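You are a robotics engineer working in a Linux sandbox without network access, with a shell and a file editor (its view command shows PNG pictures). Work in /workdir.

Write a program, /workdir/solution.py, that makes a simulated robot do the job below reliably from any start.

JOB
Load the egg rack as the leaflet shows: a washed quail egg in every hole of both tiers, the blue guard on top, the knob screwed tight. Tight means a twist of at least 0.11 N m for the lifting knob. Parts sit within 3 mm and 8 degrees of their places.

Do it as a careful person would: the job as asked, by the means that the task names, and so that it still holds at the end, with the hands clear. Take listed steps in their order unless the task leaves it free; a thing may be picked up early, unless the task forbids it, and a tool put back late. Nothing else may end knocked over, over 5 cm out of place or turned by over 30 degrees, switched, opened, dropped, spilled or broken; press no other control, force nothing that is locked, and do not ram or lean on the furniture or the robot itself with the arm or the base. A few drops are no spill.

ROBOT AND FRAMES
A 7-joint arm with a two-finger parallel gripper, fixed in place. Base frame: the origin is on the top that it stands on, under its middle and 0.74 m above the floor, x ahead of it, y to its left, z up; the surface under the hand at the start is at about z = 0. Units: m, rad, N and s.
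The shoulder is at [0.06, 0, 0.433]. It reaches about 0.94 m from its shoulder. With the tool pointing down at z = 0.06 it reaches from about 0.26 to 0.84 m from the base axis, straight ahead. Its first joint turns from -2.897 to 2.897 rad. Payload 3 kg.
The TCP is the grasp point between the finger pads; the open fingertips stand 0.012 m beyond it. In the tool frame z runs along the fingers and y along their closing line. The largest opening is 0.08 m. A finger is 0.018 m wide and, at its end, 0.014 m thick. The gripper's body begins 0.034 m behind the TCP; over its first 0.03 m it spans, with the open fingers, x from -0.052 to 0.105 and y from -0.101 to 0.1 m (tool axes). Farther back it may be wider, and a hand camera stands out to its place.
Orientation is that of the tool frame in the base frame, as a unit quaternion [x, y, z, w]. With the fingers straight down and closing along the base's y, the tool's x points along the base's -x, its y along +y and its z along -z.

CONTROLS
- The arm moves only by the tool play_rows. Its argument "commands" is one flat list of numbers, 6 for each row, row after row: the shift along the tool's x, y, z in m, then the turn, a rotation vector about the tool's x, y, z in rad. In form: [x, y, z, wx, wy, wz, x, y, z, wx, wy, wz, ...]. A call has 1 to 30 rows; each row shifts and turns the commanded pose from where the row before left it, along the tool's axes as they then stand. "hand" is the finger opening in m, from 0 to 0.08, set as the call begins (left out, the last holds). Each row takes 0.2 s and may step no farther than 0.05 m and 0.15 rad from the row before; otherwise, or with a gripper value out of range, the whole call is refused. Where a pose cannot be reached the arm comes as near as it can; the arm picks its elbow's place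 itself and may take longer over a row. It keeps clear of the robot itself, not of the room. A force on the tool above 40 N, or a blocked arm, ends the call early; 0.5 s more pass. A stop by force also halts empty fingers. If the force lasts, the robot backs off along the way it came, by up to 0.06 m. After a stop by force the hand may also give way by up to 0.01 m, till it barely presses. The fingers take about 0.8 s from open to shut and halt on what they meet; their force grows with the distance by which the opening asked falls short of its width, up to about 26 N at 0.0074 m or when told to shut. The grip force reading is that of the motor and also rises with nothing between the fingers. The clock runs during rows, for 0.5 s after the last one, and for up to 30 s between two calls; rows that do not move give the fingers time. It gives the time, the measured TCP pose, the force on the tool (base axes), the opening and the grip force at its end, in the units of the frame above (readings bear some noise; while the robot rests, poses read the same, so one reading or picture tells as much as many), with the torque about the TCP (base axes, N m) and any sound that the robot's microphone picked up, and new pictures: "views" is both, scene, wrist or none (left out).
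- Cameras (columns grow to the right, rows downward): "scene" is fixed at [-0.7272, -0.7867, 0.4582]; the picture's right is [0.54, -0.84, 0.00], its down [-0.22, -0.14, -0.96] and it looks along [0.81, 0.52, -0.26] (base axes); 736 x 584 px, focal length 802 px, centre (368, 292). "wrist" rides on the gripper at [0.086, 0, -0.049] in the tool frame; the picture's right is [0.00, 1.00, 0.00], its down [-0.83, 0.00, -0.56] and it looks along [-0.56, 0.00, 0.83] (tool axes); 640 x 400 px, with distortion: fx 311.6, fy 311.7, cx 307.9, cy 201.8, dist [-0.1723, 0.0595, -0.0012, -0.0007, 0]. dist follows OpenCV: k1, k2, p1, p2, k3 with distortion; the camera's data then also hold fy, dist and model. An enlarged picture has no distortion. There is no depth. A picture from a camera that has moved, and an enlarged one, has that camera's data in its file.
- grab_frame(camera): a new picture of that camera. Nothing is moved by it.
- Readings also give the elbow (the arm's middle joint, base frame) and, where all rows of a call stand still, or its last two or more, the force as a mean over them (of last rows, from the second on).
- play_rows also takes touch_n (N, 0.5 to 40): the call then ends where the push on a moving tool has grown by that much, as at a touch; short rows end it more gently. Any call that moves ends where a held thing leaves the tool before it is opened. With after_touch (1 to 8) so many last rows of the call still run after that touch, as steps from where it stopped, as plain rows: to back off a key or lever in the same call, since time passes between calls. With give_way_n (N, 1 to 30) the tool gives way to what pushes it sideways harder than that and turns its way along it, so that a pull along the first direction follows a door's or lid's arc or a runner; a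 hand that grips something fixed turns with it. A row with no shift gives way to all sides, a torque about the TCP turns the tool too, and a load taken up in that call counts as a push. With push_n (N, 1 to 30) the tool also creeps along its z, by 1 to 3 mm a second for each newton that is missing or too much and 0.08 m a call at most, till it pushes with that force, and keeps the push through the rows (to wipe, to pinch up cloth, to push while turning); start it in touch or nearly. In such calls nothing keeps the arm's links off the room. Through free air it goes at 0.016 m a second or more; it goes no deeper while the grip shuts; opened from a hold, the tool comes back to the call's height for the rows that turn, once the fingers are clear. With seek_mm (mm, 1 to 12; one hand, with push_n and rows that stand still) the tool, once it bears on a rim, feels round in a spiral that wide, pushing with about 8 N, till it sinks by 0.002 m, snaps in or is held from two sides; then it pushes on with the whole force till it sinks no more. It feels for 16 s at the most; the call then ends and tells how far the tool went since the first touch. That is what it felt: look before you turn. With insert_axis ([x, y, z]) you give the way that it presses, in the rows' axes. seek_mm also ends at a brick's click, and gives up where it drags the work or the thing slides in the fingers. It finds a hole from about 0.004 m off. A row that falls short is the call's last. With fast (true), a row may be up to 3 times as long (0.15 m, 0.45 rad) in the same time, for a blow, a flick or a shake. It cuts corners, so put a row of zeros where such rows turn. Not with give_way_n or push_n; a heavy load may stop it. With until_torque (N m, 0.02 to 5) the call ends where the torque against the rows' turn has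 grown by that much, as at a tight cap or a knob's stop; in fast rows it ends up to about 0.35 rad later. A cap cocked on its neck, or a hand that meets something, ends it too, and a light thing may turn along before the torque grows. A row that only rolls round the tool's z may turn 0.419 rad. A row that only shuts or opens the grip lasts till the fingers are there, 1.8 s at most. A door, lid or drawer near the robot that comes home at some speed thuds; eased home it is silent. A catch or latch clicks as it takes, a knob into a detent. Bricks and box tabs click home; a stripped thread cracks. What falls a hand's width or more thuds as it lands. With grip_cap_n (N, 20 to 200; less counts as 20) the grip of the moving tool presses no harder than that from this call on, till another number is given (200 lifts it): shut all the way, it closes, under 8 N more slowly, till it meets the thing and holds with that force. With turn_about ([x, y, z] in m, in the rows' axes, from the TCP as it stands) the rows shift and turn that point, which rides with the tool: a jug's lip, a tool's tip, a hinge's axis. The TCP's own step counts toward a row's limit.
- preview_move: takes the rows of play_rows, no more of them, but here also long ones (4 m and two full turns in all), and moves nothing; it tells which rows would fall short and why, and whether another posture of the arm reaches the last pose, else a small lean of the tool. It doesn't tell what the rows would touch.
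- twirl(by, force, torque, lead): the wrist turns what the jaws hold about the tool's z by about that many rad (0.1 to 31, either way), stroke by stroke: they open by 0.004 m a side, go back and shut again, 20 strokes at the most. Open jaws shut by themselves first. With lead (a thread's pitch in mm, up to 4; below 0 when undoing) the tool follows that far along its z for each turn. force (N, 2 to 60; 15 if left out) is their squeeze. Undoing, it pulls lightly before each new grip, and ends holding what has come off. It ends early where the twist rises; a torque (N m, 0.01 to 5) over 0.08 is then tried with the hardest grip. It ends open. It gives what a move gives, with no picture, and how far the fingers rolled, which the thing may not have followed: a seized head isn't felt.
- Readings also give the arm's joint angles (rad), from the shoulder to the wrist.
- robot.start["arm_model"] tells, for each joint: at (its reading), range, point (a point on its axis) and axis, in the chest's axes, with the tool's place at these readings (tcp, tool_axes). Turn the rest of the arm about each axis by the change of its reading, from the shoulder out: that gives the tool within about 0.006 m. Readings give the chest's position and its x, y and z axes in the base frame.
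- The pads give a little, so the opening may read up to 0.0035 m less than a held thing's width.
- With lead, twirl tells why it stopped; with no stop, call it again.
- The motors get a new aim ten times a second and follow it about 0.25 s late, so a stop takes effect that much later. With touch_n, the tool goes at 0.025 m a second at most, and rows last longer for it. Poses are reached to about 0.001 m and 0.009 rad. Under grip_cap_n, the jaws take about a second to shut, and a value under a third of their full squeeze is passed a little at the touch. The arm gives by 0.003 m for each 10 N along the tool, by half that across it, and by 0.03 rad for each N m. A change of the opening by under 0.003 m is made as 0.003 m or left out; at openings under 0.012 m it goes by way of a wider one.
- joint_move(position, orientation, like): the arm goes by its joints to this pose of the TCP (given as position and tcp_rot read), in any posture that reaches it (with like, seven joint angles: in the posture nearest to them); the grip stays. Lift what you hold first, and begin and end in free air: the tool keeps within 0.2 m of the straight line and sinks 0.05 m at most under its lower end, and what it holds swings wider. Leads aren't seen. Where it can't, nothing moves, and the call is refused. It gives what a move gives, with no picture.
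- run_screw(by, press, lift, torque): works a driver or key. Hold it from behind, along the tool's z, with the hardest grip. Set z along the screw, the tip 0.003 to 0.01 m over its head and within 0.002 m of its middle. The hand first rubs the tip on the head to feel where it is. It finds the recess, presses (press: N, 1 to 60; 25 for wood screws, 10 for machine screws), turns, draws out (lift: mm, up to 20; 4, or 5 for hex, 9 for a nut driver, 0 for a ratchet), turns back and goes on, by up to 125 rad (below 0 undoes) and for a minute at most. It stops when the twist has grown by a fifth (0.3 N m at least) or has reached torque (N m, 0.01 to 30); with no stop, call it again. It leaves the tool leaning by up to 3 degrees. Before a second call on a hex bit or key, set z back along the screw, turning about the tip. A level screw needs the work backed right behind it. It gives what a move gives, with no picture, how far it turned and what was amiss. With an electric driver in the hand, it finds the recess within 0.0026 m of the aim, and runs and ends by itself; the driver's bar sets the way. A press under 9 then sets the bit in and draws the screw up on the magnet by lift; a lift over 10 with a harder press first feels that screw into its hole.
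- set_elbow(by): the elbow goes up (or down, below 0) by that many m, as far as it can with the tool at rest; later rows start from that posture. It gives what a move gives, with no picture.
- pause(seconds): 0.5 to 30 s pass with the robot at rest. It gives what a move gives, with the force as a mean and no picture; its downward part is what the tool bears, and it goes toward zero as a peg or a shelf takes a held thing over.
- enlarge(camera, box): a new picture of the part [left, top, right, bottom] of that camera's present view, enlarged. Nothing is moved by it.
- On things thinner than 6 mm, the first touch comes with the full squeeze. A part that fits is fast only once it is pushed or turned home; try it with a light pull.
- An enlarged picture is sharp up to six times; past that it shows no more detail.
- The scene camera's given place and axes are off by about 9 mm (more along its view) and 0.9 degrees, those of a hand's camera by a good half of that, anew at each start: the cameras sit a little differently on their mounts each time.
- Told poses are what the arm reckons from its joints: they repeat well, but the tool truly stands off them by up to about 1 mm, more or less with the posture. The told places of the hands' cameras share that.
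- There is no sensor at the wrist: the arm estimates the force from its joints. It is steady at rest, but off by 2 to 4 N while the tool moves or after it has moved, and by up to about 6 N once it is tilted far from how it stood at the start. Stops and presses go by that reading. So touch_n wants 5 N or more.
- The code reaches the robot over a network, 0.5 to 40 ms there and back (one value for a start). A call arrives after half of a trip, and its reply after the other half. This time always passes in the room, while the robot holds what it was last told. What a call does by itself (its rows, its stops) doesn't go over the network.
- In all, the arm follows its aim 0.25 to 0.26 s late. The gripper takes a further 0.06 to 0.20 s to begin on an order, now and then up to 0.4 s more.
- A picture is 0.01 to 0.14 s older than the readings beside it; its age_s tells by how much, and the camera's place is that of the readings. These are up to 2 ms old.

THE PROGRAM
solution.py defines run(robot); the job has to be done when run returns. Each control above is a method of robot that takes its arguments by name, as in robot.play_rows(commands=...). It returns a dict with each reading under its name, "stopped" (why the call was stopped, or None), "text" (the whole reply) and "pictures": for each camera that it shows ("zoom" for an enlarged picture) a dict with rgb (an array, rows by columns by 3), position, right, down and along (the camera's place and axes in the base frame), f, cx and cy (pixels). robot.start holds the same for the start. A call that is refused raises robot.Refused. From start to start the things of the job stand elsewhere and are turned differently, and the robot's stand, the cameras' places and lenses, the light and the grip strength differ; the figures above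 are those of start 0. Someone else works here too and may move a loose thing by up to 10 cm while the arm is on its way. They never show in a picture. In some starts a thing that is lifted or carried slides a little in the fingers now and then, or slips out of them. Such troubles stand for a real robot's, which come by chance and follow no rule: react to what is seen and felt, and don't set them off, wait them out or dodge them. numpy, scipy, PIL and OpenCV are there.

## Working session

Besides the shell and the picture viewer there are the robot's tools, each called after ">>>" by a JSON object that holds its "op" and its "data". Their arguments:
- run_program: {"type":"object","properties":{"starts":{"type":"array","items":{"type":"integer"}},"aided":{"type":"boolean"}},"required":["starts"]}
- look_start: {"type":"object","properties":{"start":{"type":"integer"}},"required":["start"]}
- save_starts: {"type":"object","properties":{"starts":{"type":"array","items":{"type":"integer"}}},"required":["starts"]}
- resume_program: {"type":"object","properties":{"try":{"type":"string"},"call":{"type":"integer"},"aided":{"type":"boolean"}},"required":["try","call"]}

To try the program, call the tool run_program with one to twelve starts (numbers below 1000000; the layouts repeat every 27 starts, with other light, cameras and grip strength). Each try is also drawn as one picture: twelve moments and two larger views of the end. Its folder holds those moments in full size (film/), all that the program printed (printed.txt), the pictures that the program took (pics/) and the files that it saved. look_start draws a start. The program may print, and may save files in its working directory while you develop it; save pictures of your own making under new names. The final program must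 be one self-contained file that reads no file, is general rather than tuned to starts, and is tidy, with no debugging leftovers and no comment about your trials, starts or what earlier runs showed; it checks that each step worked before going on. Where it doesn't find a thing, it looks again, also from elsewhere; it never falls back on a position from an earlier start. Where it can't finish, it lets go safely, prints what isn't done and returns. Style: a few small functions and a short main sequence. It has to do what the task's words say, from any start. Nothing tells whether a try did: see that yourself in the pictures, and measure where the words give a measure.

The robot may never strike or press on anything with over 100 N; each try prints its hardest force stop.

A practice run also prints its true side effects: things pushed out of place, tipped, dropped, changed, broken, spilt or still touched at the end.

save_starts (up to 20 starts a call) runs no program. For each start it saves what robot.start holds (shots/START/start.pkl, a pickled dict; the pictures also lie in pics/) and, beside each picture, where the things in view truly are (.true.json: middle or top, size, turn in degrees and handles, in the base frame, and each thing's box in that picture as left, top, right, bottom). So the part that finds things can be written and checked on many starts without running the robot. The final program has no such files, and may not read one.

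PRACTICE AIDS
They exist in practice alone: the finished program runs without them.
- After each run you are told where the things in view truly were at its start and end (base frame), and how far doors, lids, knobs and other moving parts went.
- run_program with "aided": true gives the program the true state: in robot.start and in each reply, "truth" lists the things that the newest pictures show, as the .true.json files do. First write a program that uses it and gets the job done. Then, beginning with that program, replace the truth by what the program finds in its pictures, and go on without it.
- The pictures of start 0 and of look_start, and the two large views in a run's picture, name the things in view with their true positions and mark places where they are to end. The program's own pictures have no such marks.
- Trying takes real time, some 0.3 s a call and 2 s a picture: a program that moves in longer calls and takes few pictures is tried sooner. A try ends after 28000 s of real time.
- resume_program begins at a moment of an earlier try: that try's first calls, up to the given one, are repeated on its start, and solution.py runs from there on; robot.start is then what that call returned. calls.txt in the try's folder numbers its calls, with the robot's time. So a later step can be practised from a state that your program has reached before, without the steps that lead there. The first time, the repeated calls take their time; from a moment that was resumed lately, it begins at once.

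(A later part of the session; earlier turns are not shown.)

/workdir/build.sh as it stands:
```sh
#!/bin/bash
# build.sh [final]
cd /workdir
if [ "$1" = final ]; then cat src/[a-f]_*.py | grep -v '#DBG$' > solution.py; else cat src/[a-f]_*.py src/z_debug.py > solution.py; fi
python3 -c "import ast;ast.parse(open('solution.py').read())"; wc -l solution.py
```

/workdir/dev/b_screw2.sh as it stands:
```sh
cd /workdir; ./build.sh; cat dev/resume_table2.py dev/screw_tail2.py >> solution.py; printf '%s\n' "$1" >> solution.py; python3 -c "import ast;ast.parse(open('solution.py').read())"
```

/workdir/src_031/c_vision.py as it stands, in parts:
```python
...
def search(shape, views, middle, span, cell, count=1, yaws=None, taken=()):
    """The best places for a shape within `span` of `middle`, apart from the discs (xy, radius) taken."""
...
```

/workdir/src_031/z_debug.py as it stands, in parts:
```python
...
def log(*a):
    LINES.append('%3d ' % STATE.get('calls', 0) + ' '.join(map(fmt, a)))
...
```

```bash
cd /workdir && cat src/e_cell.py
```

```text
# ---------------------------------------------------------------- knowing where things are

WORK_MIDDLE, WORK_SPAN = np.array([0.38, 0.05]), 0.62
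RAYS_PAST_DISC = np.array([(0, -0.45, 1), (0.6, -0.4, 1), (-0.6, -0.4, 1)])     # in the camera's axes


def find(shape, views, middle, span, cell=0.002, count=1, besides=(), yaws=None, taken=()):
    taken = [*taken] + [(thing.pose[:2, 3], 0.07 if thing.shape.period else 0.02) for thing in besides]
    poses = search(shape, views, middle, span, cell, count, yaws, taken)
    if len(poses) < count:
        raise Lost("can't find the " + shape.name)
    return [Thing(shape, pose) for pose in poses]


class Bench:
    """The robot, with what it knows of the things round it."""

    def __init__(self, robot):
        self.robot, self.arm = robot, Arm(robot)
        picture = robot.start["pictures"]["wrist"]
        axes = Rotation.from_matrix(np.column_stack([picture[k] for k in ("right", "down", "along")]))
        self.mount = inv(self.arm.pose) @ frame(picture["position"], axes.as_rotvec())      # the camera on the tool
        self.lens = View(picture, self.arm, self.mount)
        self.wanted = [GUARD, TIER, TIER, SPACER, KNOB] + [EGG] * 12
        self.scenery = []                       # the tray, the egg board, the leaflet and the wall
        self.loose, self.stocked = [], False
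        self.rack, self.mounted = None, []      # the poses of mounted parts are in the rack's frame
        self.held = None                        # and that of a held part in the tool's
        self.taken_from, self.post_yaw = None, 0.0
        self.turned = 0.0                       # how far the knob has been screwed
        self.attempt = 0                        # later attempts at a step leave more of its way to chance

    def planner(self, opening=None, without=None):
        things = [thing for thing in [self.rack, *self.loose, *self.scenery] if thing and thing is not without]
        load = self.held and self.held.bulk()
        return Planner(self.arm, things, opening or self.arm.opening, load, 0.3 * min(self.attempt, 5))

    def aside(self, most):
        """An angle by which later attempts look from elsewhere."""
        return CHANCE.uniform(-most, most) * (self.attempt > 0)

    def travel(self, posture):
        route = self.planner().route(posture)
        if not route:
            self.check(self.arm.rise())
            route = self.planner().route(posture)
        if not route:
            raise Trouble("there is no clear way for the arm")
        for joints in route:
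            self.check(self.arm.swing(joints))

    def check(self, stopped):
        if stopped:
            raise Trouble("the arm was stopped: " + stopped)

    def picture(self, thing=None, margin=0.0, masked=True):
        """A view from where the hand is: the whole one, or enlarged round a thing."""
        self.arm.rest()
        if thing is None:
            picture = self.robot.grab_frame(camera="wrist")["pictures"]["wrist"]
        else:
            camera = self.arm.pose @ self.mount
            points = apply(thing.pose, thing.shape.outline(apply(inv(thing.pose), camera[:3, 3]))[:, 0])
            pixels = self.lens.pixels(points[:, None] + polar(margin, YAWS[::4]), camera).reshape(-1, 2)
            size = np.array(self.lens.free.shape[::-1])
            low, high = np.clip(pixels.min(0) - 6, 0, size - size // 6), np.clip(pixels.max(0) + 6, 0, size)
            box = np.r_[low, np.maximum(high, low + size // 6)].astype(int).tolist()
            picture = self.robot.enlarge(camera="wrist", box=box)["pictures"]["zoom"]
        view = View(picture, self.arm, self.mount)
        if self.held and masked:
            bulk = self.held.bulk()
            view.hide(apply(self.arm.pose, bulk[:, None, :3] + (bulk[:, 3, None, None] + 0.002)
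                            * np.vstack([np.eye(3), -np.eye(3)])).reshape(-1, 3))
        keep(view, picture, self) #DBG
        return view

    def face(self, point, distances, turns, ray=(0, 0, 1)):
        """Go where the camera has the point on a ray, with the tool turned in one of these ways."""
        rays = RAYS_PAST_DISC if self.held and self.held.shape.period else np.array([ray])
        spots = [apply(self.mount, distance * ray / np.linalg.norm(ray)) for distance in distances for ray in rays]
        tools = np.array([shifted(turn, point - apply(turn, spot)) for spot in spots for turn in turns])
        costs, postures = self.planner().rate(tools[:, None])
        costs += 0.1 * np.repeat(np.arange(len(spots)), len(turns))
        costs[tools[:, 2, 3] < (TRAVEL_HEIGHT if self.held else 0)] = np.inf
        if np.isfinite(costs.min()):
            self.travel(postures[costs.argmin()])
        return np.isfinite(costs.min())

    def views_round(self, thing, height, stations, margin=0.012):
        """Enlarged views of a thing, each from about one station: bearing, lean (degrees) and distance."""
        point = apply(thing.pose, height * UP)
        outward = np.arctan2(*(point[:2] - SHOULDER)[::-1]) + self.aside(25) * DEG
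        for bearing, lean, distance in stations:
            turns = [attitude(outward + (bearing + off) * DEG, (lean + more) * DEG)
                     for off in (-25, 0, 25) for more in (-8, 8)]
            if self.face(point, (distance, distance + 0.05, distance + 0.1), turns):
                yield self.picture(thing, margin)

    def fan(self):
        """Views of the whole top, from high above."""
        self.check(self.arm.move(shifted(self.arm.pose, (0.42 - self.arm.pose[2, 3]) * UP)))
        for azimuth in (np.array([80, 40, 0, -40, -80]) + self.aside(20)) * DEG * np.copysign(1, self.arm.pose[1, 3]):
            goal = shifted(attitude(azimuth, 15 * DEG), polar(0.33, azimuth, 0.5) + np.r_[SHOULDER, 0])
            self.travel(self.arm.inverse(goal[None], np.array([[azimuth, 0, 0, 2.2, 0, 1.2, 0]]), 20)[0][0])
            yield self.picture()

    def overview(self, point):
        """A whole view from above a point."""
        outward = np.arctan2(*(point[:2] - SHOULDER)[::-1]) + self.aside(40) * DEG
        turns = [attitude(outward + off * DEG, lean * DEG) for off in (-25, 0, 25) for lean in (8, 20)]
        self.face(np.r_[point[:2], 0.02], (0.44, 0.52), turns, (0, -0.18, 1))
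        return self.picture()

    def look_down(self, point):
        """Hold the camera right over a point."""
        outward = np.arctan2(*(point[:2] - SHOULDER)[::-1]) + self.aside(40) * DEG
        self.face(point, (0.24, 0.29), [attitude(outward + off * DEG, 34 * DEG) for off in (-30, 0, 30)])

    def get_bearings(self):
        """Find the rack, the tray and the leaflet, and calibrate the camera and the arm by views of one tier."""
        views = list(self.fan())
        guard, = find(GUARD, views, WORK_MIDDLE, WORK_SPAN, 0.003)
        tiers = find(TIER, views, guard.pose[:2, 3], 0.3, count=2, besides=[guard])
        self.rack, = find(rack_shape([]), views, guard.pose[:2, 3], 0.4, besides=[guard, *tiers], yaws=[0])
        between = (tiers[0].pose[:3, 3] + tiers[1].pose[:3, 3]) / 2
        tray, = find(TRAY, views, between, 0.16, 0.004, yaws=np.arange(0, np.pi, 2 * DEG))
        if apply(inv(tray.pose), between)[0] > 0:
            tray.pose = tray.pose @ frame(turn=np.pi * UP)
        middle, span = self.rack.pose[:3, 3], 0.25 + 0.04 * self.attempt
        yaws = yaw_of(tray.pose) + np.arange(-24, 25, 2) * DEG
        leaflet, = find(LEAFLET, views, middle + 0.25 * tray.pose[:3, 0], span - 0.03, 0.005, yaws=yaws)
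        board, = find(BOARD, views, middle + 0.8 * (middle - tray.pose[:3, 3]), span, 0.004, yaws=yaws)
        wall = Thing(WALL, upright(leaflet.pose[:2, 3], 0.0, yaw_of(board.pose)))
        self.scenery, self.loose = [tray, board, leaflet, wall], [guard, *tiers]
        self.refit_scenery(views)
        tiers.sort(key=lambda thing: abs(np.linalg.norm(thing.pose[:2, 3] - SHOULDER) - 0.45))
        tier = tiers[self.attempt % 2]
        close = list(self.views_round(tier, 0.003, ((-90, 40, 0.17), (-40, 0, 0.25), (0, 40, 0.28),
                                                    (40, 0, 0.18), (90, 40, 0.19), (170, 5, 0.19))))
        error, offsets = calibrate(self.arm, tier, close, views)
        self.mount, self.arm.offsets = self.mount @ error, self.arm.offsets + offsets
        for view in views:
            view.tool = self.arm.strays(view.joints[None], offsets)[0] @ view.tool
            view.camera = view.tool @ self.mount
        self.refit_scenery(views)
        self.spot_rack(views)

    def spot_rack(self, views):
        rack, discs = self.rack, [thing for thing in self.loose if thing.shape.period]
        rack.pose = find(rack.shape, views, rack.pose[:3, 3], 0.14, besides=discs, yaws=[yaw_of(rack.pose)])[0].pose

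    def refit_scenery(self, views):
        for thing in self.scenery[:3]:
            thing.pose = fit(thing.shape, thing.pose, views, windows=(0.02, 0.012, 0.008, 0.005))[0]
            log('scenery', thing.shape.name, thing.pose) #DBG
            mark(views, thing) #DBG

    def take_stock(self):
        """Find all the parts that are still to go on. What is missing from the tray is sought all round it."""
        tray, board, _, wall = (thing.pose for thing in self.scenery)
        views = [self.overview(pose[:3, 3]) for pose in (tray, self.rack.pose, board)]
        barred, found = [(apply(wall, (20, 0, 0))[:2], 20), (STAND.mean(0), 0.22)], []
        for shape, count in Counter(self.wanted).items():
            besides = [thing for thing in [self.rack, *found] if not (shape.tilts and thing.shape.period)]
            if shape is EGG:
                found += find(shape, views, board[:3, 3], 0.2, count=count, besides=besides)
                continue
            try:
                found += find(shape, views, tray[:3, 3], 0.2, count=count, besides=besides, taken=barred)
            except Lost:
                views += self.fan()
                found += find(shape, views, tray[:3, 3], 0.45, count=count, besides=besides, taken=barred)
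        for thing in (thing for thing in found if thing.shape is not EGG):
            thing.pose[2, 3] = self.ground(thing, found)
            thing.pose = fit(thing.shape, thing.pose, views, windows=(0.007, 0.005, 0.004, 0.003))[0]
        self.loose, self.stocked = found, True
        for thing in found: #DBG
            log('stock', thing.shape.name, thing.pose) #DBG
            mark(views, thing) #DBG

    def ground(self, part, others):
        """The height of what a part lies on: the top, the tray, or a disc."""
        on_tray = np.all(abs(apply(inv(self.scenery[0].pose), part.pose[:3, 3])[:2]) < TRAY_SIZE / 2)
        on_disc = any(disc.shape.period and 0 < apart(disc.pose, part.pose) < disc.shape.radius for disc in others)
        return TRAY_TOP * on_tray + DISC_TOP * on_disc

    def measure_rack(self):
        """Find the rack, and measure its place and the turn of its hexagon from several sides."""
        rack = self.rack
        self.spot_rack([self.overview(rack.pose[:3, 3])])
        stations = [(bearing, 0, 0.17) for bearing in (-70, 0, 70, 125, -125, 180)]
        views = list(islice(self.views_round(rack, 0.1, stations), 3))
        if len(views) < 2:
            raise Trouble("can't get a view of the rack")
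        pose = fit(rack.shape, find(rack.shape, views, rack.pose[:3, 3], 0.02, 0.001,
                                    yaws=[yaw_of(rack.pose)])[0].pose, views)[0]
        pose = scan(rack.shape, [pose @ frame(turn=yaw * UP) for yaw in np.arange(-30, 30) * DEG], views, 0.0001)
        rack.pose, match = fit(rack.shape, pose, views, windows=(0.0007, 0.0005, 0.0003, 0.0003))
        log('post', rack.pose, match) #DBG
        mark(views, rack) #DBG
        if match < FAIR_MATCH:
            raise Trouble("can't make out the rack's post")
        self.post_yaw = yaw_of(rack.pose)

    def check_rack(self):
        """Measure the rack from where the hand is. If it has moved far, it is sought anew."""
        if self.sight(self.rack) > 0.004:
            self.measure_rack()
            raise Trouble("the rack is not where it was")

    def sight(self, thing):
        """Measure a thing that stands in front of the camera. Gives how far it is from where it was thought."""
        view, shape, was = self.picture(thing, 0.025), thing.shape, thing.middle()
        spot, guesses = np.r_[was[:2], shape.underside(thing.pose)], [thing.pose]
        for pose in search(shape, [view], was, 0.014, 0.001, 1, [yaw_of(thing.pose)] if thing is self.rack else None):
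            spot[:2], turn = pose[:2, 3], wrapped(yaw_of(pose) - yaw_of(thing.pose), shape.period or 1e-9)
            guesses.append(nudged(thing.pose, np.r_[spot[:2] - was[:2], 0, turn * UP]))
        ways = LEVEL[:2] if thing is self.rack and not self.mounted else LEVEL
        pose, match = best_of(fit(shape, scan(shape, round_about(guess, 0.006), [view], 0.0005), [view], ways)
                              for guess in guesses)
        if shape.tilts:
            pose, match = best_of([(pose, match + 0.05), any_way_up(shape, spot, view)])
        elif shape in (TIER, GUARD) and match < 0.75:
            pose, match = best_of([(pose, match + 0.05), propped_up(shape, pose, view)])
        elif thing is self.rack and self.mounted and match < 0.75:
            turned = scan(shape, [pose @ frame(turn=yaw * DEG * UP) for yaw in range(-30, 30, 2)], [view], 0.0007)
            pose, match = best_of([(pose, match + 0.02), fit(shape, turned, [view])])
        log('sight', shape.name, pose, 'match', match, 'moved', apart(pose, thing.pose) * 1000) #DBG
        mark([view], Thing(shape, pose)) #DBG
        if match < (0.6 if shape.tilts else FAIR_MATCH):
            return np.inf
        if thing.skin:
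            pose = best_of([(pose, SAME_SPECKLES), follow_speckles(thing.skin, view, pose)])[0]
        elif shape is EGG:
            thing.skin = skin_of(view, pose)
        thing.pose = pose
        return np.linalg.norm(thing.middle() - was)

    def measure_held(self):
        """See how the part lies in the fingers: it may have slid along the pads, or swung round them."""
        shape, guess = self.held.shape, self.arm.pose @ self.held.pose
        view = self.picture(Thing(shape, guess), 0.014, masked=False)
        along, across = view.tool[:3, [0, 2]].T, view.tool[:3, 1]
        ways = np.vstack([np.c_[0.003 * along, 0 * along], np.r_[0, 0, 0, 0.02 * across]])
        ways = ANY_WAY if shape.period else ways[:2] if shape is EGG else ways
        near = scan(shape, round_about(guess, 0.004, along), [view], 0.0003)
        far = scan(shape, [shifted(view.tool @ frame(PAD, (0, swing * DEG, 0)) @ frame(-PAD) @ self.held.pose,
                                   slide * UP + drift * np.cross(across, UP))
                           for swing in ([0] if shape is EGG else range(-18, 19, 3))
                           for slide in np.arange(-0.016, 0.004, 0.0015)
                           for drift in np.arange(-0.008, 0.009, 0.002)], [view], 0.0005)
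        near, far = fit(shape, near, [view], ways, FINE[2:]), fit(shape, far, [view], ways)
        pose, match = near if near[1] > far[1] - 0.02 else far
        log('  fits', near[1], far[1]) #DBG
        change = inv(view.tool) @ pose @ inv(self.held.pose) #DBG
        log('held', shape.name, 'shift', (pose[:3, 3] - guess[:3, 3]) * 1000, 'turn', Rotation.from_matrix(change[:3, :3]).as_rotvec() / DEG, 'match', match, 'width', self.arm.opening * 1000) #DBG
        mark([view], Thing(shape, pose)) #DBG
        if match < FAIR_MATCH:
            raise Trouble("can't make out the " + shape.name + " in the hand")
        self.held.pose = inv(view.tool) @ pose

    def seek_on_post(self, shape, low):
        """The pose of a part that is on the post, at this height or above it; None if there is none."""
        heights = np.arange(low - 0.001, STUD_TOP + 0.002, 0.0015)
        poses = [self.rack.pose @ frame(z * UP, yaw * UP) for z in heights
                 for yaw in np.arange(0, shape.period or 1e-6, 4 * DEG)]
        stations = [(bearing, 0, 0.2) for bearing in (-60, 60, 0, 125, -125, 180)]
        views = list(islice(self.views_round(self.rack, heights.mean(), stations, 0.03), 2))
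        if len(views) == 2:
            pose, match = fit(shape, scan(shape, poses, views, 0.0007), views, ANY_WAY, (0.003, 0.003) + FINE)
            log('on post', shape.name, pose, match, 'off', apart(pose, self.rack.pose) * 1000) #DBG
            mark(views, Thing(shape, pose)) #DBG
            return pose if match > 0.6 and pose[2, 3] > low - 0.003 else None

    def in_slot(self, slot):
        return next((part for part in self.mounted if np.linalg.norm(part.pose[:3, 3] - slot) < 0.01), None)

    def mount_part(self, part):
        self.wanted.remove(part.shape)
        if part.shape.period:
            self.rack.pose = upright(self.rack.pose[:2, 3], 0.0, self.post_yaw)
        self.mounted.append(Thing(part.shape, inv(self.rack.pose) @ part.pose, part.skin))
        self.rack.shape = rack_shape(self.mounted)

    def unmount(self, part):
        self.wanted.append(part.shape)
        self.mounted.remove(part)
        self.rack.shape = rack_shape(self.mounted)

    def inspect(self, part):
        """The pose in which the camera finds a mounted part, from here or from elsewhere; None if it doesn't."""
        thing, views = Thing(part.shape, self.rack.pose @ part.pose), []
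        others = self.views_round(thing, 0.0, [(0, 22, 0.2), (-90, 15, 0.2), (90, 15, 0.2)])
        for view in chain([self.picture(thing, 0.01)], others):
            pose, match = fit(thing.shape, scan(thing.shape, round_about(thing.pose, 0.003), [view], 0.0005), [view])
            log('placed', part.shape.name, (pose - thing.pose)[:3, 3] * 1000, match) #DBG
            mark([view], Thing(part.shape, pose)) #DBG
            if match > FAIR_MATCH and apart(pose, thing.pose) < 0.005:
                if not part.skin:
                    return pose
                pose, score = follow_speckles(part.skin, view, pose)
                if score > SAME_SPECKLES and angle_between(pose, thing.pose) < 12 * DEG:
                    return pose
                views.append(view)
        return rolled_egg(part.skin, views, thing.pose) if len(views) > 1 else None
```

```bash
cd /workdir && bash dev/b_screw2.sh '
def experiment(bench, turn):
    for _ in range(6):
        bench.robot.pause(seconds=30)
' && tail -5 solution.py | cut -c1-200
```

```text
1764 solution.py

def experiment(bench, turn):
    for _ in range(6):
        bench.robot.pause(seconds=30)
```

>>> {"op": "resume_program", "data": {"try": "059_start224", "call": 618, "aided": true}}

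```text
start 224: the program ran to its end; ended at 909 s after 12 calls; force stops 0; side effects: none; picture: runs/062_start224/film.png
truly, at the start (base frame, m): egg rack foot middle [0.327, -0.157, 0.067], turned 135.0 degrees; egg tier middle [0.131, -0.214, 0.027], turned -141.0 degrees; washed quail egg middle [0.458, 0.152, 0.03], turned -136.0 degrees; washed quail egg middle [0.421, 0.116, 0.03], turned -46.0 degrees; washed quail egg middle [0.383, 0.08, 0.03], turned 44.0 degrees; washed quail egg middle [0.345, 0.044, 0.03], turned 134.0 degrees; washed quail egg middle [0.494, 0.115, 0.03], turned -136.0 degrees; washed quail egg middle [0.457, 0.079, 0.03], turned -46.0 degrees; egg tier middle [0.007, -0.315, 0.027], turned -141.0 degrees; washed quail egg middle [0.419, 0.043, 0.03], turned 44.0 degrees; washed quail egg middle [0.382, 0.007, 0.03], turned 134.0 degrees; washed quail egg middle [0.53, 0.078, 0.03], turned -136.0 degrees; washed quail egg middle [0.493, 0.041, 0.03], turned -46.0 degrees; washed quail egg middle [0.455, 0.006, 0.03], turned 44.0 degrees; washed quail egg middle [0.418, -0.031, 0.03], turned 134.0 degrees; orange spacer middle [0.116, -0.414, 0.018], turned 19.0 degrees
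truly, at the end (base frame, m): egg rack foot middle [0.327, -0.157, 0.067], turned 135.0 degrees; egg tier middle [0.327, -0.157, 0.09], turned -44.0 degrees; washed quail egg middle [0.371, -0.143, 0.035], turned 175.0 degrees; washed quail egg middle [0.294, -0.125, 0.085], turned 124.0 degrees; washed quail egg middle [0.283, -0.169, 0.085], turned 12.0 degrees; egg tier middle [0.327, -0.157, 0.041], turned -42.0 degrees; washed quail egg middle [0.293, -0.126, 0.036], turned -124.0 degrees; washed quail egg middle [0.336, -0.112, 0.035], turned 175.0 degrees; washed quail egg middle [0.371, -0.144, 0.085], turned 2.0 degrees; washed quail egg middle [0.315, -0.201, 0.085], turned 111.0 degrees; washed quail egg middle [0.338, -0.112, 0.085], turned -129.0 degrees; blue egg guard middle [0.327, -0.157, 0.114], turned -107.0 degrees; lifting knob middle [0.327, -0.157, 0.143], turned 109.0 degrees; egg rack leaflet middle [0.553, -0.274, 0.133], turned -137.0 degrees; green egg board middle [0.441, 0.058, 0.016], turned -136.0 degrees; tier board middle [0.11, -0.315, 0.016], turned -141.0 degrees
before 113... 10213. knob [0.327, -0.157, 0.143] rack [0.327, -0.157] 135.0
after  113... 10213. knob [0.327, -0.157, 0.143] rack [0.327, -0.157] 135.0 turned 0.0

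mounted None real 43 s, cpu 0 s
```

```bash
cd /workdir && bash dev/b_screw2.sh '
def stroke(bench, start, angle, **until):
    arm, pressed = bench.arm, backed(start, -0.003)
    end = pressed @ frame(THREAD_LENGTH * angle / THREAD_TURN * UP, angle * UP)
    arm.grip(0.0, grip_cap_n=20)
    stopped = arm.move(pressed, end, backed(end, 0.003), aim=start, **until)
    bench.turned += wrapped(yaw_of(start) - yaw_of(arm.pose))
    print(round(bench.turned, 1), arm.force.round(1), egg_tilts(bench)[:14])
    arm.grip(KNOB.opening)
    bench.check(stopped or arm.move(start, aim=backed(end, 0.003)))
    return False
' && tail -5 solution.py | cut -c1-200
```

```text
1764 solution.py
    print(round(bench.turned, 1), arm.force.round(1), egg_tilts(bench)[:14])
    arm.grip(KNOB.opening)
    bench.check(stopped or arm.move(start, aim=backed(end, 0.003)))
    return False
```

>>> {"op": "resume_program", "data": {"try": "059_start224", "call": 618, "aided": true}}

```text
start 224: the program ran to its end; ended at 966 s after 146 calls; force stops 0; side effects: none; picture: runs/063_start224/film.png
truly, at the start (base frame, m): egg rack foot middle [0.327, -0.157, 0.067], turned 135.0 degrees; egg tier middle [0.131, -0.214, 0.027], turned -141.0 degrees; washed quail egg middle [0.458, 0.152, 0.03], turned -136.0 degrees; washed quail egg middle [0.421, 0.116, 0.03], turned -46.0 degrees; washed quail egg middle [0.383, 0.08, 0.03], turned 44.0 degrees; washed quail egg middle [0.345, 0.044, 0.03], turned 134.0 degrees; washed quail egg middle [0.494, 0.115, 0.03], turned -136.0 degrees; washed quail egg middle [0.457, 0.079, 0.03], turned -46.0 degrees; egg tier middle [0.007, -0.315, 0.027], turned -141.0 degrees; washed quail egg middle [0.419, 0.043, 0.03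], turned 44.0 degrees; washed quail egg middle [0.382, 0.007, 0.03], turned 134.0 degrees; washed quail egg middle [0.53, 0.078, 0.03], turned -136.0 degrees; washed quail egg middle [0.493, 0.041, 0.03], turned -46.0 degrees; washed quail egg middle [0.455, 0.006, 0.03], turned 44.0 degrees; washed quail egg middle [0.418, -0.031, 0.03], turned 134.0 degrees; orange spacer middle [0.116, -0.414, 0.018], turned 19.0 degrees
truly, at the end (base frame, m): egg rack foot middle [0.327, -0.157, 0.067], turned 134.0 degrees; egg tier middle [0.327, -0.157, 0.089], turned -45.0 degrees; washed quail egg middle [0.371, -0.144, 0.035], turned 174.0 degrees; washed quail egg middle [0.295, -0.124, 0.084], turned 124.0 degrees; washed quail egg middle [0.283, -0.169, 0.085], turned 11.0 degrees; egg tier middle [0.328, -0.157, 0.041], turned -43.0 degrees; washed quail egg middle [0.294, -0.126, 0.036], turned -127.0 degrees; washed quail egg middle [0.338, -0.112, 0.035], turned 173.0 degrees; washed quail egg middle [0.36, -0.189, 0.084], turned -143.0 degrees; washed quail egg middle [0.372, -0.145, 0.084], turned -4.0 degrees; washed quail egg middle [0.315, -0.201, 0.085], turned 111.0 degrees; washed quail egg middle [0.339, -0.113, 0.085], turned -136.0 degrees; blue egg guard middle [0.327, -0.157, 0.114], turned -108.0 degrees; lifting knob middle [0.327, -0.157, 0.137], turned 102.0 degrees; egg rack leaflet middle [0.553, -0.274, 0.133], turned -137.0 degrees; green egg board middle [0.441, 0.058, 0.016], turned -136.0 degrees
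before 113... 10213. knob [0.327, -0.157, 0.143] rack [0.327, -0.157] 135.0
1.9 [ 0.8  0.4 -0.2] 114... 112131 
3.8 [-4.4  2.2 -0.3] 114... 112141 
5.7 [-2.1  1.6 -0.2] 114... 112141 
7.6 [-1.1  0.8  0.9] 114... 112241 
9.5 [-0.4  3.3 -2.3] 114... 112241 
11.4 [-4.5  4.9  2.3] 115... 113241 
13.3 [-3.4  3.9 -1.7] 115... 112241 
15.2 [-6.7  4.9  1.3] 115... 112341 
17.1 [-5.5  5.2  3.9] 115... 112351 
19.1 [-2.4  4.7  1.4] 115... 112351 
21.0 [-3.4  2.9  2.6] 115... 112351 
22.9 [-4.5  4.9  1.9] 115... 112351 
24.8 [-4.9  2.9 -0.6] 115... 112351 
26.7 [-3.6  5.6 -0.3] 115... 112351 
28.6 [-4.9  2.6  1.9] 115... 112351 
30.5 [ 0.1 -0.1  0.8] 126... 112351 
32.4 [-4.8  3.2  0.9] 126... 112361 
34.3 [-1.4 -0.1 -0.7] 126... 112361 
36.2 [-1.5 -0.6 -0.3] 126... 112361 
38.1 [ 1.1 -0.8 -2.5] 126... 114462 
after  126... 114462 knob [0.327, -0.157, 0.137] rack [0.327, -0.157] 134.0 turned 38.076433056728675

mounted 17 real 192 s, cpu 2 s
```

```bash
cd /workdir && bash dev/b_screw2.sh '
def stroke(bench, start, angle, **until):
    arm, pressed = bench.arm, backed(start, -0.003)
    arm.grip(0.0, grip_cap_n=20)
    bench.turned += angle
    arm.grip(KNOB.opening)
    return False
' && tail -5 solution.py | cut -c1-200
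```

```text
1764 solution.py
    arm.grip(0.0, grip_cap_n=20)
    bench.turned += angle
    arm.grip(KNOB.opening)
    return False
```

>>> {"op": "resume_program", "data": {"try": "059_start224", "call": 618, "aided": true}}

```text
start 224: the program ran to its end; ended at 802 s after 66 calls; force stops 0; side effects: none; picture: runs/064_start224/film.png
truly, at the start (base frame, m): egg rack foot middle [0.327, -0.157, 0.067], turned 135.0 degrees; egg tier middle [0.131, -0.214, 0.027], turned -141.0 degrees; washed quail egg middle [0.458, 0.152, 0.03], turned -136.0 degrees; washed quail egg middle [0.421, 0.116, 0.03], turned -46.0 degrees; washed quail egg middle [0.383, 0.08, 0.03], turned 44.0 degrees; washed quail egg middle [0.345, 0.044, 0.03], turned 134.0 degrees; washed quail egg middle [0.494, 0.115, 0.03], turned -136.0 degrees; washed quail egg middle [0.457, 0.079, 0.03], turned -46.0 degrees; egg tier middle [0.007, -0.315, 0.027], turned -141.0 degrees; washed quail egg middle [0.419, 0.043, 0.03], turned 44.0 degrees; washed quail egg middle [0.382, 0.007, 0.03], turned 134.0 degrees; washed quail egg middle [0.53, 0.078, 0.03], turned -136.0 degrees; washed quail egg middle [0.493, 0.041, 0.03], turned -46.0 degrees; washed quail egg middle [0.455, 0.006, 0.03], turned 44.0 degrees; washed quail egg middle [0.418, -0.031, 0.03], turned 134.0 degrees; orange spacer middle [0.116, -0.414, 0.018], turned 19.0 degrees
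truly, at the end (base frame, m): egg rack foot middle [0.327, -0.157, 0.067], turned 135.0 degrees; egg tier middle [0.327, -0.157, 0.09], turned -44.0 degrees; washed quail egg middle [0.371, -0.143, 0.035], turned 175.0 degrees; washed quail egg middle [0.294, -0.125, 0.085], turned 124.0 degrees; washed quail egg middle [0.283, -0.169, 0.085], turned 12.0 degrees; egg tier middle [0.327, -0.157, 0.041], turned -42.0 degrees; washed quail egg middle [0.293, -0.127, 0.036], turned -124.0 degrees; washed quail egg middle [0.336, -0.112, 0.035], turned 175.0 degrees; washed quail egg middle [0.371, -0.144, 0.085], turned 0.0 degrees; washed quail egg middle [0.315, -0.201, 0.085], turned 111.0 degrees; washed quail egg middle [0.338, -0.112, 0.085], turned -130.0 degrees; blue egg guard middle [0.327, -0.157, 0.114], turned -107.0 degrees; lifting knob middle [0.327, -0.157, 0.143], turned 109.0 degrees; egg rack leaflet middle [0.553, -0.274, 0.133], turned -137.0 degrees; green egg board middle [0.441, 0.058, 0.016], turned -136.0 degrees; tier board middle [0.11, -0.315, 0.016], turned -141.0 degrees
before 113... 10213. knob [0.327, -0.157, 0.143] rack [0.327, -0.157] 135.0
after  114... 11224. knob [0.327, -0.157, 0.143] rack [0.327, -0.157] 135.0 turned 38.09878682717776

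mounted 17 real 45 s, cpu 2 s
```

```bash
cd /workdir && bash dev/b_screw2.sh '
def stroke(bench, start, angle, **until):
    arm, pressed = bench.arm, backed(start, -0.003)
    end = pressed @ frame(THREAD_LENGTH * angle / THREAD_TURN * UP, angle * UP)
    arm.grip(0.0, grip_cap_n=20)
    rows = arm.rows(start, [pressed], 0.03).tolist()
    n = int(angle / 0.4) + 1
    rows += [[0, 0, THREAD_LENGTH * angle / THREAD_TURN / n, 0, 0, angle / n]] * n
    r = arm.note(bench.robot.play_rows(commands=np.ravel(rows).tolist()))
    stopped = r["stopped"]
    bench.turned += wrapped(yaw_of(start) - yaw_of(arm.pose))
    print(round(bench.turned, 1), arm.force.round(1), ((arm.pose - start)[:3, 3] * 1000).round(1), stopped)
    arm.grip(KNOB.opening)
    bench.check(stopped or arm.move(start, aim=end))
    return False
' && tail -5 solution.py | cut -c1-200
```

```text
1764 solution.py
    print(round(bench.turned, 1), arm.force.round(1), ((arm.pose - start)[:3, 3] * 1000).round(1), stopped)
    arm.grip(KNOB.opening)
    bench.check(stopped or arm.move(start, aim=end))
    return False
```

>>> {"op": "resume_program", "data": {"try": "059_start224", "call": 618, "aided": true}}

```text
start 224: the program ran to its end; ended at 923 s after 106 calls; force stops 0; side effects: none; picture: runs/065_start224/film.png
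truly, at the start (base frame, m): egg rack foot middle [0.327, -0.157, 0.067], turned 135.0 degrees; egg tier middle [0.131, -0.214, 0.027], turned -141.0 degrees; washed quail egg middle [0.458, 0.152, 0.03], turned -136.0 degrees; washed quail egg middle [0.421, 0.116, 0.03], turned -46.0 degrees; washed quail egg middle [0.383, 0.08, 0.03], turned 44.0 degrees; washed quail egg middle [0.345, 0.044, 0.03], turned 134.0 degrees; washed quail egg middle [0.494, 0.115, 0.03], turned -136.0 degrees; washed quail egg middle [0.457, 0.079, 0.03], turned -46.0 degrees; egg tier middle [0.007, -0.315, 0.027], turned -141.0 degrees; washed quail egg middle [0.419, 0.043, 0.03], turned 44.0 degrees; washed quail egg middle [0.382, 0.007, 0.03], turned 134.0 degrees; washed quail egg middle [0.53, 0.078, 0.03], turned -136.0 degrees; washed quail egg middle [0.493, 0.041, 0.03], turned -46.0 degrees; washed quail egg middle [0.455, 0.006, 0.03], turned 44.0 degrees; washed quail egg middle [0.418, -0.031, 0.03], turned 134.0 degrees; orange spacer middle [0.116, -0.414, 0.018], turned 19.0 degrees
truly, at the end (base frame, m): egg rack foot middle [0.327, -0.157, 0.067], turned 134.0 degrees; egg tier middle [0.327, -0.157, 0.089], turned -45.0 degrees; washed quail egg middle [0.371, -0.143, 0.035], turned 174.0 degrees; washed quail egg middle [0.295, -0.124, 0.084], turned 124.0 degrees; washed quail egg middle [0.283, -0.168, 0.085], turned 11.0 degrees; egg tier middle [0.328, -0.157, 0.041], turned -43.0 degrees; washed quail egg middle [0.294, -0.126, 0.036], turned -126.0 degrees; washed quail egg middle [0.338, -0.112, 0.035], turned 173.0 degrees; washed quail egg middle [0.36, -0.189, 0.084], turned -142.0 degrees; washed quail egg middle [0.372, -0.145, 0.084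], turned -2.0 degrees; washed quail egg middle [0.315, -0.201, 0.085], turned 110.0 degrees; washed quail egg middle [0.339, -0.112, 0.085], turned -134.0 degrees; blue egg guard middle [0.327, -0.157, 0.114], turned -108.0 degrees; lifting knob middle [0.327, -0.157, 0.137], turned 96.0 degrees; egg rack leaflet middle [0.553, -0.274, 0.133], turned -137.0 degrees; green egg board middle [0.441, 0.058, 0.016], turned -136.0 degrees
before 113... 10213. knob [0.327, -0.157, 0.143] rack [0.327, -0.157] 135.0
1.9 [-0.3  5.1 11.5] [-0.2  0.7  0.8] None
3.8 [-1.9  4.   9.1] [ 0.4  0.5 -0.2] None
5.7 [-0.7  3.7 10.9] [-0.1  0.5 -0.2] None
7.6 [-2.   2.2 12. ] [-0.   0.5  0.4] None
9.5 [-1.8  3.9 14.3] [ 0.1  0.6 -0.3] None
11.4 [-4.8  5.7 12.7] [-0.2  0.5 -0.7] None
13.3 [-4.9  5.5 11.1] [-0.4  0.3 -1.3] None
15.2 [-3.6  5.6 12. ] [-0.2  0.3 -1.5] None
17.2 [-4.9  4.7 11. ] [-0.3  0.2 -2.1] None
19.1 [-4.3  5.  10.2] [-0.4  0.4 -2.2] None
21.0 [-7.3  9.4 12.3] [-1.7  0.2 -0.1] None
22.9 [-8.3  7.3 12.2] [-1.3  0.1 -0.8] None
24.8 [-5.4  9.7 11.2] [-1.4  0.1 -0.8] None
26.7 [-6.5  8.3 12.4] [-1.1  0.1 -1.5] None
28.6 [-9.6  8.5 13.1] [-1.3  0.3 -1.6] None
30.5 [-5.2  7.7 11.8] [-0.9  0.2 -0.8] None
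32.4 [-5.3  5.4 12.7] [-1.2  0.5 -1.2] None
34.3 [-4.5  7.1 13.1] [-0.9  0.5 -1.5] None
36.2 [-6.6  5.9 11.6] [-1.2  0.4 -1.9] None
38.1 [-4.7  4.6  7.2] [ 0.5  0.5 -3.3] None
after  126... 134352 knob [0.327, -0.157, 0.137] rack [0.327, -0.157] 134.0 turned 38.050116549235604

mounted 17 real 106 s, cpu 2 s
```

```bash
cd /workdir && cat dev/creep.py; ls runs | tail -40; python3 dev/creep.py '059_*' | cut -c1-220 | head -80; grep -h "speckles" runs/059_start224/log.txt | head -20
```

```text
import pickle,sys,glob,numpy as np
for f in sorted(sum((glob.glob(f'/workdir/runs/{p}/kept.pkl') for p in sys.argv[1:]),[])):
    K=pickle.load(open(f,'rb'))['kept']; print(f.split('/')[-2])
    rack=None; H={}; marks={}
    for k in K:
        for t in k['truth'] or []:
            if t['name']=='egg rack foot': rack=t
        n=len(k['mounted']); marks.setdefault(n,k['call'])
    for k in K:
        for t in k['truth'] or []:
            if 'quail' in t['name'] and rack:
                d=np.subtract(t['centre'][:2],rack['centre'][:2])
                if abs(np.linalg.norm(d)-0.046)<0.004 and (abs(t['centre'][2]-0.0355)<0.002 or abs(t['centre'][2]-0.0845)<0.002):
                    key=(int(t['centre'][2]>0.06),int(round((np.degrees(np.arctan2(d[1],d[0]))-rack['yaw'])/60))%6)
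                    h=H.setdefault(key,[])
                    if not h or h[-1][1]!=t['tilt']: h.append((k['call'],t['tilt']))
    print('   calls at mounted count',{n:marks.get(n) for n in (7,8,9,15,16,17)})
    for key in sorted(H):
        if H[key][-1][1]>=4: print('  ',key,' '.join('%d:%d'%x for x in H[key]))
054_start215
054_start216
055_start210
055_start212
055_start213
055_start217
055_start218
055_start219
056_start220
056_start221
056_start222
056_start223
056_start224
056_start225
056_start226
056_start227
056_start228
056_start229
056_start230
056_start231
058_start102
058_start118
058_start119
058_start213
058_start225
058_start63
059_start102
059_start210
059_start213
059_start222
059_start224
059_start225
059_start228
059_start63
060_start224
061_start224
062_start224
063_start224
064_start224
065_start224
059_start102
   calls at mounted count {7: 258, 8: 313, 9: 355, 15: 541, 16: 612, 17: 634}
059_start210
   calls at mounted count {7: 297, 8: 370, 9: 398, 15: 690, 16: 897, 17: 919}
   (0, 0) 184:2 949:3 999:4
   (0, 3) 209:12 247:4 310:3 588:4
059_start213
   calls at mounted count {7: 291, 8: 346, 9: 371, 15: 525, 16: 599, 17: 624}
   (1, 4) 475:3 704:4 741:5
059_start222
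   calls at mounted count {7: 284, 8: 368, 9: 394, 15: 549, 16: 620, 17: 644}
   (1, 0) 524:2 677:3 702:4
   (1, 3) 449:1 562:2 702:3 754:4
059_start224
   calls at mounted count {7: 248, 8: 337, 9: 362, 15: 543, 16: 585, 17: 610}
   (0, 0) 121:2 261:3 645:4 670:5 722:7
   (0, 3) 248:4 276:3 337:4
   (1, 0) 389:2 722:4
   (1, 1) 415:0 518:1 645:2 670:3 722:4
   (1, 2) 465:5 493:3 645:4 670:5 722:6
059_start225
   calls at mounted count {7: 249, 8: 304, 9: 329, 15: 511, 16: 554, 17: 580}
059_start228
   calls at mounted count {7: 275, 8: 388, 9: 413, 15: 563, 16: 606, 17: 630}
059_start63
   calls at mounted count {7: 362, 8: 445, 9: 470, 15: 629, 16: 709, 17: 737}
   (0, 5) 119:3 152:6 181:1 375:2 767:3 792:4
   (1, 1) 579:3 859:4
121   speckles 0.91 (293.1 -123.4 19.0 y-170.5 t3.2)
148   speckles 0.95 (281.3 -169.0 19.0 y-130.0 t1.1)
173   speckles 0.92 (338.5 -112.6 19.0 y40.0 t1.8)
198   speckles 0.96 (315.4 -201.6 19.0 y-58.5 t1.1)
223   speckles 0.89 (370.4 -144.0 19.0 y-48.5 t0.0)
248   speckles 0.92 (360.6 -186.5 19.1 y9.0 t5.0)
253   speckles 0.90 (361.1 -186.8 19.1 y8.0 t5.3)
276   speckles 0.95 (361.9 -188.3 19.0 y63.9 t3.4)
281   speckles 0.84 (292.1 -125.4 19.0 y-166.9 t3.3)
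286   speckles 0.95 (283.4 -171.4 19.0 y-128.7 t0.5)
291   speckles 0.88 (337.1 -112.1 19.0 y41.6 t1.8)
296   speckles 0.93 (317.0 -201.5 19.0 y-55.9 t0.7)
301   speckles 0.85 (370.5 -142.7 19.0 y-47.2 t0.5)
306   speckles 0.97 (361.3 -188.0 19.0 y62.4 t2.3)
389   speckles 0.94 (293.9 -122.9 68.0 y170.0 t3.0)
415   speckles 0.92 (281.6 -168.8 68.0 y-120.5 t0.7)
440   speckles 0.94 (338.8 -111.9 68.0 y99.5 t1.6)
465   speckles 0.98 (315.1 -202.4 68.1 y30.5 t5.1)
470   speckles 0.95 (314.6 -202.8 68.1 y30.5 t6.0)
493   speckles 0.95 (316.7 -201.2 68.0 y70.0 t1.8)
```

```bash
cd /workdir && python3 - <<'E'
import glob,re,numpy as np
first=[];second=[]
for f in sorted(glob.glob('runs/05[4589]_*/log.txt')):
    L=open(f).read().split('\n'); state=None; n=0
    for l in L:
        if 'lowered egg' in l: state='placed'
        m=re.search(r'speckles ([\d.]+) \(.* t([\d.]+)\)',l)
        if m and 'placed egg' in prev:
            (first if state=='placed' else second).append(float(m[2])); state=None
        prev=l
print(len(first),len(second))
for name,a in (('first',first),('second',second)):
    a=np.array(a); print(name,' '.join('>%.1f:%.2f'%(t,(a>t).mean()) for t in (1,1.5,2,2.5,3,3.5,4,4.5,6)))
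E
sed -n 95,135p runs/059_start224/log.txt | cut -c1-200
```

```text
212 486
first >1.0:0.83 >1.5:0.70 >2.0:0.57 >2.5:0.47 >3.0:0.41 >3.5:0.37 >4.0:0.32 >4.5:0.31 >6.0:0.26
second >1.0:0.94 >1.5:0.88 >2.0:0.82 >2.5:0.76 >3.0:0.74 >3.5:0.73 >4.0:0.72 >4.5:0.72 >6.0:0.71
128 sight egg (383.2 79.9 13.0 y0.0 t0.0) match 0.75 moved 0.56 pic 26
131   at grasp [-0.45 0.48 0.23] [0.20 0.00 1.80]
132   gripped 25.40 [0.90 2.20 1.20]
133 place 1.00 [-0.77 0.04 0.09 2.93 0.85 0.44 0.42]
138   search rack 0.84 (326.3 -157.2 0.0 y12.6 t0.0)
138 sight rack (326.1 -157.1 0.0 y14.0 t0.0) match 0.82 moved 0.81 pic 27
140   fits 0.74 0.74
140 held egg shift [0.29 0.81 0.15] turn [-0.00 0.00 0.00] match 0.74 width 25.40 pic 28
143   lowered egg [0.07 -0.25 -0.40] [2.00 1.40 3.20]
148 placed egg [0.18 -0.62 0.00] 0.80 pic 29
148   speckles 0.95 (281.3 -169.0 19.0 y-130.0 t1.1)
148 grasp egg 1.06 0.98 (382.6 5.8 13.0 y0.0 t0.0) yaw 340.00 lean 20.00 [-0.07 0.35 0.04 2.61 0.19 0.52 0.13] offset 0
153   search egg 0.23 (382.9 5.1 13.0 y0.0 t0.0)
153 sight egg (381.4 6.5 13.0 y0.0 t0.0) match 0.77 moved 1.41 pic 30
156   at grasp [-0.06 0.10 0.73] [-1.00 0.60 2.00]
157   gripped 25.60 [-1.10 0.60 1.80]
158 place 0.51 [-0.29 0.10 -0.05 2.82 -0.41 0.55 -0.30]
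163   search rack 0.83 (326.1 -156.1 0.0 y14.0 t0.0)
163 sight rack (326.4 -156.5 0.0 y14.7 t0.0) match 0.82 moved 0.69 pic 31
165   fits 0.76 0.77
165 held egg shift [-0.23 -0.09 0.09] turn [-0.00 -0.00 0.00] match 0.76 width 25.60 pic 32
168   lowered egg [-0.69 -0.35 0.07] [0.80 1.80 2.20]
173 placed egg [-0.30 -0.02 0.00] 0.84 pic 33
173   speckles 0.92 (338.5 -112.6 19.0 y40.0 t1.8)
173 grasp egg 0.95 0.87 (494.6 113.8 13.0 y0.0 t0.0) yaw 0.00 lean 10.00 [0.22 0.47 0.02 2.36 0.07 0.48 0.17] offset 0
178   search egg 0.24 (493.9 113.1 13.0 y0.0 t0.0)
178 sight egg (493.6 114.9 13.0 y0.0 t0.0) match 0.78 moved 1.47 pic 34
181   at grasp [-0.12 -0.68 -0.37] [0.70 0.00 1.90]
182   gripped 25.30 [0.90 -0.10 1.90]
183 place 0.99 [-0.69 0.11 0.02 2.83 0.18 0.37 0.21]
188   search rack 0.78 (326.4 -156.5 0.0 y14.7 t0.0)
188 sight rack (326.7 -156.9 0.0 y15.1 t0.0) match 0.78 moved 0.60 pic 35
190   fits 0.72 0.72
190 held egg shift [-0.20 0.35 0.32] turn [-0.00 0.00 0.00] match 0.72 width 25.30 pic 36
193   lowered egg [0.27 0.13 -0.39] [-1.40 2.70 4.20]
198 placed egg [0.28 0.10 0.00] 0.81 pic 37
198   speckles 0.96 (315.4 -201.6 19.0 y-58.5 t1.1)
198 grasp egg 0.87 0.80 (458.6 151.8 13.0 y0.0 t0.0) yaw 20.00 lean 10.00 [0.36 0.44 0.00 2.43 0.01 0.44 0.01] offset 0
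203   search egg 0.20 (456.9 151.1 13.0 y0.0 t0.0)
203 sight egg (457.4 152.1 13.0 y0.0 t0.0) match 0.79 moved 1.23 pic 38
206   at grasp [-0.22 -0.35 0.87] [-0.50 -1.20 0.90]
```

```bash
cd /workdir && python3 - <<'E'
import glob,re,numpy as np
first=[];second=[]
for f in sorted(glob.glob('runs/059_*/log.txt')):
    L=open(f).read().split('\n'); state=None; n=0; prev=''; row=[]
    for l in L:
        if 'lowered egg' in l: state='placed'
        m=re.search(r'speckles ([\d.]+) \(.* t([\d.]+)\)',l)
        if m and 'placed egg' in prev and float(m[1])>0.7:
            (first if state=='placed' else second).append(float(m[2])); row.append(('P' if state=='placed' else 'c')+m[2]); state=None
        prev=l
    print(f,' '.join(row))
print(len(first),len(second))
for name,a in (('first',first),('second',second)):
    a=np.array(a); print(name,' '.join('>%.1f:%.2f'%(t,(a>t).mean()) for t in (1,1.5,2,2.5,3,3.5,4,4.5,6)))
E
```

```text
runs/059_start102/log.txt P1.4 P1.1 P1.5 P1.1 P1.1 P0.5 c2.1 c2.0 c2.1 c2.0 c1.8 c1.5 P2.1 P1.8 P2.2 P1.0 P7.1 P1.5 P0.5 c1.5 c1.6 c0.5 c1.0 c1.6 c2.5
runs/059_start210/log.txt P0.7 P1.0 P2.9 P11.9 c11.9 c11.4 P3.5 P0.7 P5.0 P2.8 c0.5 c2.2 c2.1 c3.0 c2.1 c3.6 P3.5 P2.3 P3.6 P1.8 P1.0 P17.9 c18.6 c18.1 P16.2 c17.5 c16.2 P1.6 P12.4 c13.5 c13.8 c14.6 P1.1 c5.7 P2.7 c2.1 c0.5 c5.7 P5.6 P8.6 c2.3 c7.2 P1.4 c3.9
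runs/059_start213/log.txt P3.8 P3.6 P0.5 P2.1 P2.0 P1.8 P1.0 c3.2 c0.0 c2.0 c2.5 c2.3 c0.7 P2.2 P1.4 P1.0 P2.0 P1.8 P2.5 c2.1 c1.5 c2.7 c2.0 c0.5 c1.8
runs/059_start222/log.txt P7.8 P1.6 P2.1 P0.0 P1.4 P2.1 P3.9 P1.1 c1.0 c2.0 c1.8 c1.4 c2.5 c1.5 P1.6 P2.1 P0.7 P0.7 P1.5 P3.9 P0.7 c1.0 c3.4 c1.5 c1.6 c3.2 c0.7
runs/059_start224/log.txt P3.2 P1.1 P1.8 P1.1 P0.0 P5.0 P3.4 c3.3 c0.5 c1.8 c0.7 c0.5 c2.3 P3.0 P0.7 P1.6 P5.1 P1.8 P1.0 P1.8 c3.7 c0.7 c1.8 c1.4 c1.0 c0.7
runs/059_start225/log.txt P1.8 P1.6 P3.2 P1.6 P1.8 P1.1 c1.0 c2.0 c2.5 c1.1 c3.0 c1.5 P3.9 P1.8 P0.7 P0.7 P1.1 P2.2 P2.1 c2.3 c0.7 c1.8 c1.1 c1.1 c2.3
runs/059_start228/log.txt P4.3 P0.5 P2.2 P0.7 P0.7 P3.4 P4.1 P6.1 P3.0 c0.5 c1.5 c1.1 c1.1 c2.5 c3.5 P3.0 P0.7 P0.5 P1.4 P0.0 P2.8 c2.6 c2.0 c2.0 c1.6 c1.8 c2.1
runs/059_start63/log.txt P3.6 P5.8 P1.6 P1.0 P0.5 P1.0 P3.6 P5.7 P3.0 P3.7 P1.8 c1.1 c2.3 c1.1 c1.1 c4.1 c0.5 P2.5 P1.4 P0.5 P2.0 P2.0 P1.0 c2.2 c1.6 c1.8 c2.5 c4.0 c0.7
122 106
first >1.0:0.75 >1.5:0.61 >2.0:0.43 >2.5:0.32 >3.0:0.25 >3.5:0.20 >4.0:0.13 >4.5:0.11 >6.0:0.07
second >1.0:0.80 >1.5:0.64 >2.0:0.44 >2.5:0.25 >3.0:0.21 >3.5:0.16 >4.0:0.12 >4.5:0.11 >6.0:0.09
```

```bash
cd /workdir && bash dev/b_screw2.sh '
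def stroke(bench, start, angle, **until):
    arm, pressed = bench.arm, backed(start, -0.0008)
    end = pressed @ frame(THREAD_LENGTH * angle / THREAD_TURN * UP, angle * UP)
    arm.grip(0.0, grip_cap_n=20)
    stopped = arm.move(pressed, end, aim=start, **until)
    bench.turned += wrapped(yaw_of(start) - yaw_of(arm.pose))
    if int(bench.turned) % 3 == 0: print(round(bench.turned, 1), arm.force.round(1), ((arm.pose - start)[:3, 3] * 1000).round(1), stopped)
    arm.grip(KNOB.opening)
    bench.check(stopped or arm.move(start, aim=end))
    return False
' && tail -5 solution.py | cut -c1-200
```

```text
1764 solution.py
    if int(bench.turned) % 3 == 0: print(round(bench.turned, 1), arm.force.round(1), ((arm.pose - start)[:3, 3] * 1000).round(1), stopped)
    arm.grip(KNOB.opening)
    bench.check(stopped or arm.move(start, aim=end))
    return False
```

>>> {"op": "resume_program", "data": {"try": "059_start224", "call": 618, "aided": true}}

```text
start 224: the program ran to its end; ended at 965 s after 106 calls; force stops 0; side effects: none; picture: runs/066_start224/film.png
truly, at the start (base frame, m): egg rack foot middle [0.327, -0.157, 0.067], turned 135.0 degrees; egg tier middle [0.131, -0.214, 0.027], turned -141.0 degrees; washed quail egg middle [0.458, 0.152, 0.03], turned -136.0 degrees; washed quail egg middle [0.421, 0.116, 0.03], turned -46.0 degrees; washed quail egg middle [0.383, 0.08, 0.03], turned 44.0 degrees; washed quail egg middle [0.345, 0.044, 0.03], turned 134.0 degrees; washed quail egg middle [0.494, 0.115, 0.03], turned -136.0 degrees; washed quail egg middle [0.457, 0.079, 0.03], turned -46.0 degrees; egg tier middle [0.007, -0.315, 0.027], turned -141.0 degrees; washed quail egg middle [0.419, 0.043, 0.03], turned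 44.0 degrees; washed quail egg middle [0.382, 0.007, 0.03], turned 134.0 degrees; washed quail egg middle [0.53, 0.078, 0.03], turned -136.0 degrees; washed quail egg middle [0.493, 0.041, 0.03], turned -46.0 degrees; washed quail egg middle [0.455, 0.006, 0.03], turned 44.0 degrees; washed quail egg middle [0.418, -0.031, 0.03], turned 134.0 degrees; orange spacer middle [0.116, -0.414, 0.018], turned 19.0 degrees
truly, at the end (base frame, m): egg rack foot middle [0.328, -0.157, 0.067], turned 130.0 degrees; egg tier middle [0.328, -0.157, 0.089], turned -49.0 degrees; washed quail egg middle [0.373, -0.147, 0.035], turned 170.0 degrees; washed quail egg middle [0.298, -0.122, 0.084], turned 119.0 degrees; washed quail egg middle [0.283, -0.166, 0.085], turned 7.0 degrees; egg tier middle [0.329, -0.157, 0.041], turned -47.0 degrees; washed quail egg middle [0.297, -0.124, 0.036], turned -131.0 degrees; washed quail egg middle [0.342, -0.113, 0.035], turned 170.0 degrees; washed quail egg middle [0.373, -0.148, 0.084], turned -8.0 degrees; washed quail egg middle [0.313, -0.201, 0.085], turned 107.0 degrees; washed quail egg middle [0.343, -0.114, 0.085], turned -139.0 degrees; blue egg guard middle [0.328, -0.157, 0.114], turned -112.0 degrees; lifting knob middle [0.328, -0.157, 0.137], turned 103.0 degrees; egg rack leaflet middle [0.553, -0.274, 0.133], turned -137.0 degrees; green egg board middle [0.441, 0.058, 0.016], turned -136.0 degrees; tier board middle [0.11, -0.315, 0.016], turned -141.0 degrees
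before 113... 10213. knob [0.327, -0.157, 0.143] rack [0.327, -0.157] 135.0
3.8 [-5.5  6.4  3.6] [-0.5  0.5  1.9] None
9.5 [-6.4  6.4  5. ] [-0.8  0.7  4.1] None
15.2 [-5.   5.3  3.7] [-0.7  0.4  1.2] None
24.8 [-5.3  1.7  2.3] [-0.6  0.5  0.3] None
30.5 [-6.2  6.5  1.2] [-0.4  0.1 -1.4] None
36.2 [-4.   6.   4.4] [-0.5  0.3  1.4] None
after  126... 11236. knob [0.328, -0.157, 0.137] rack [0.328, -0.157] 130.0 turned 37.994225311615516

mounted 17 real 130 s, cpu 2 s
```

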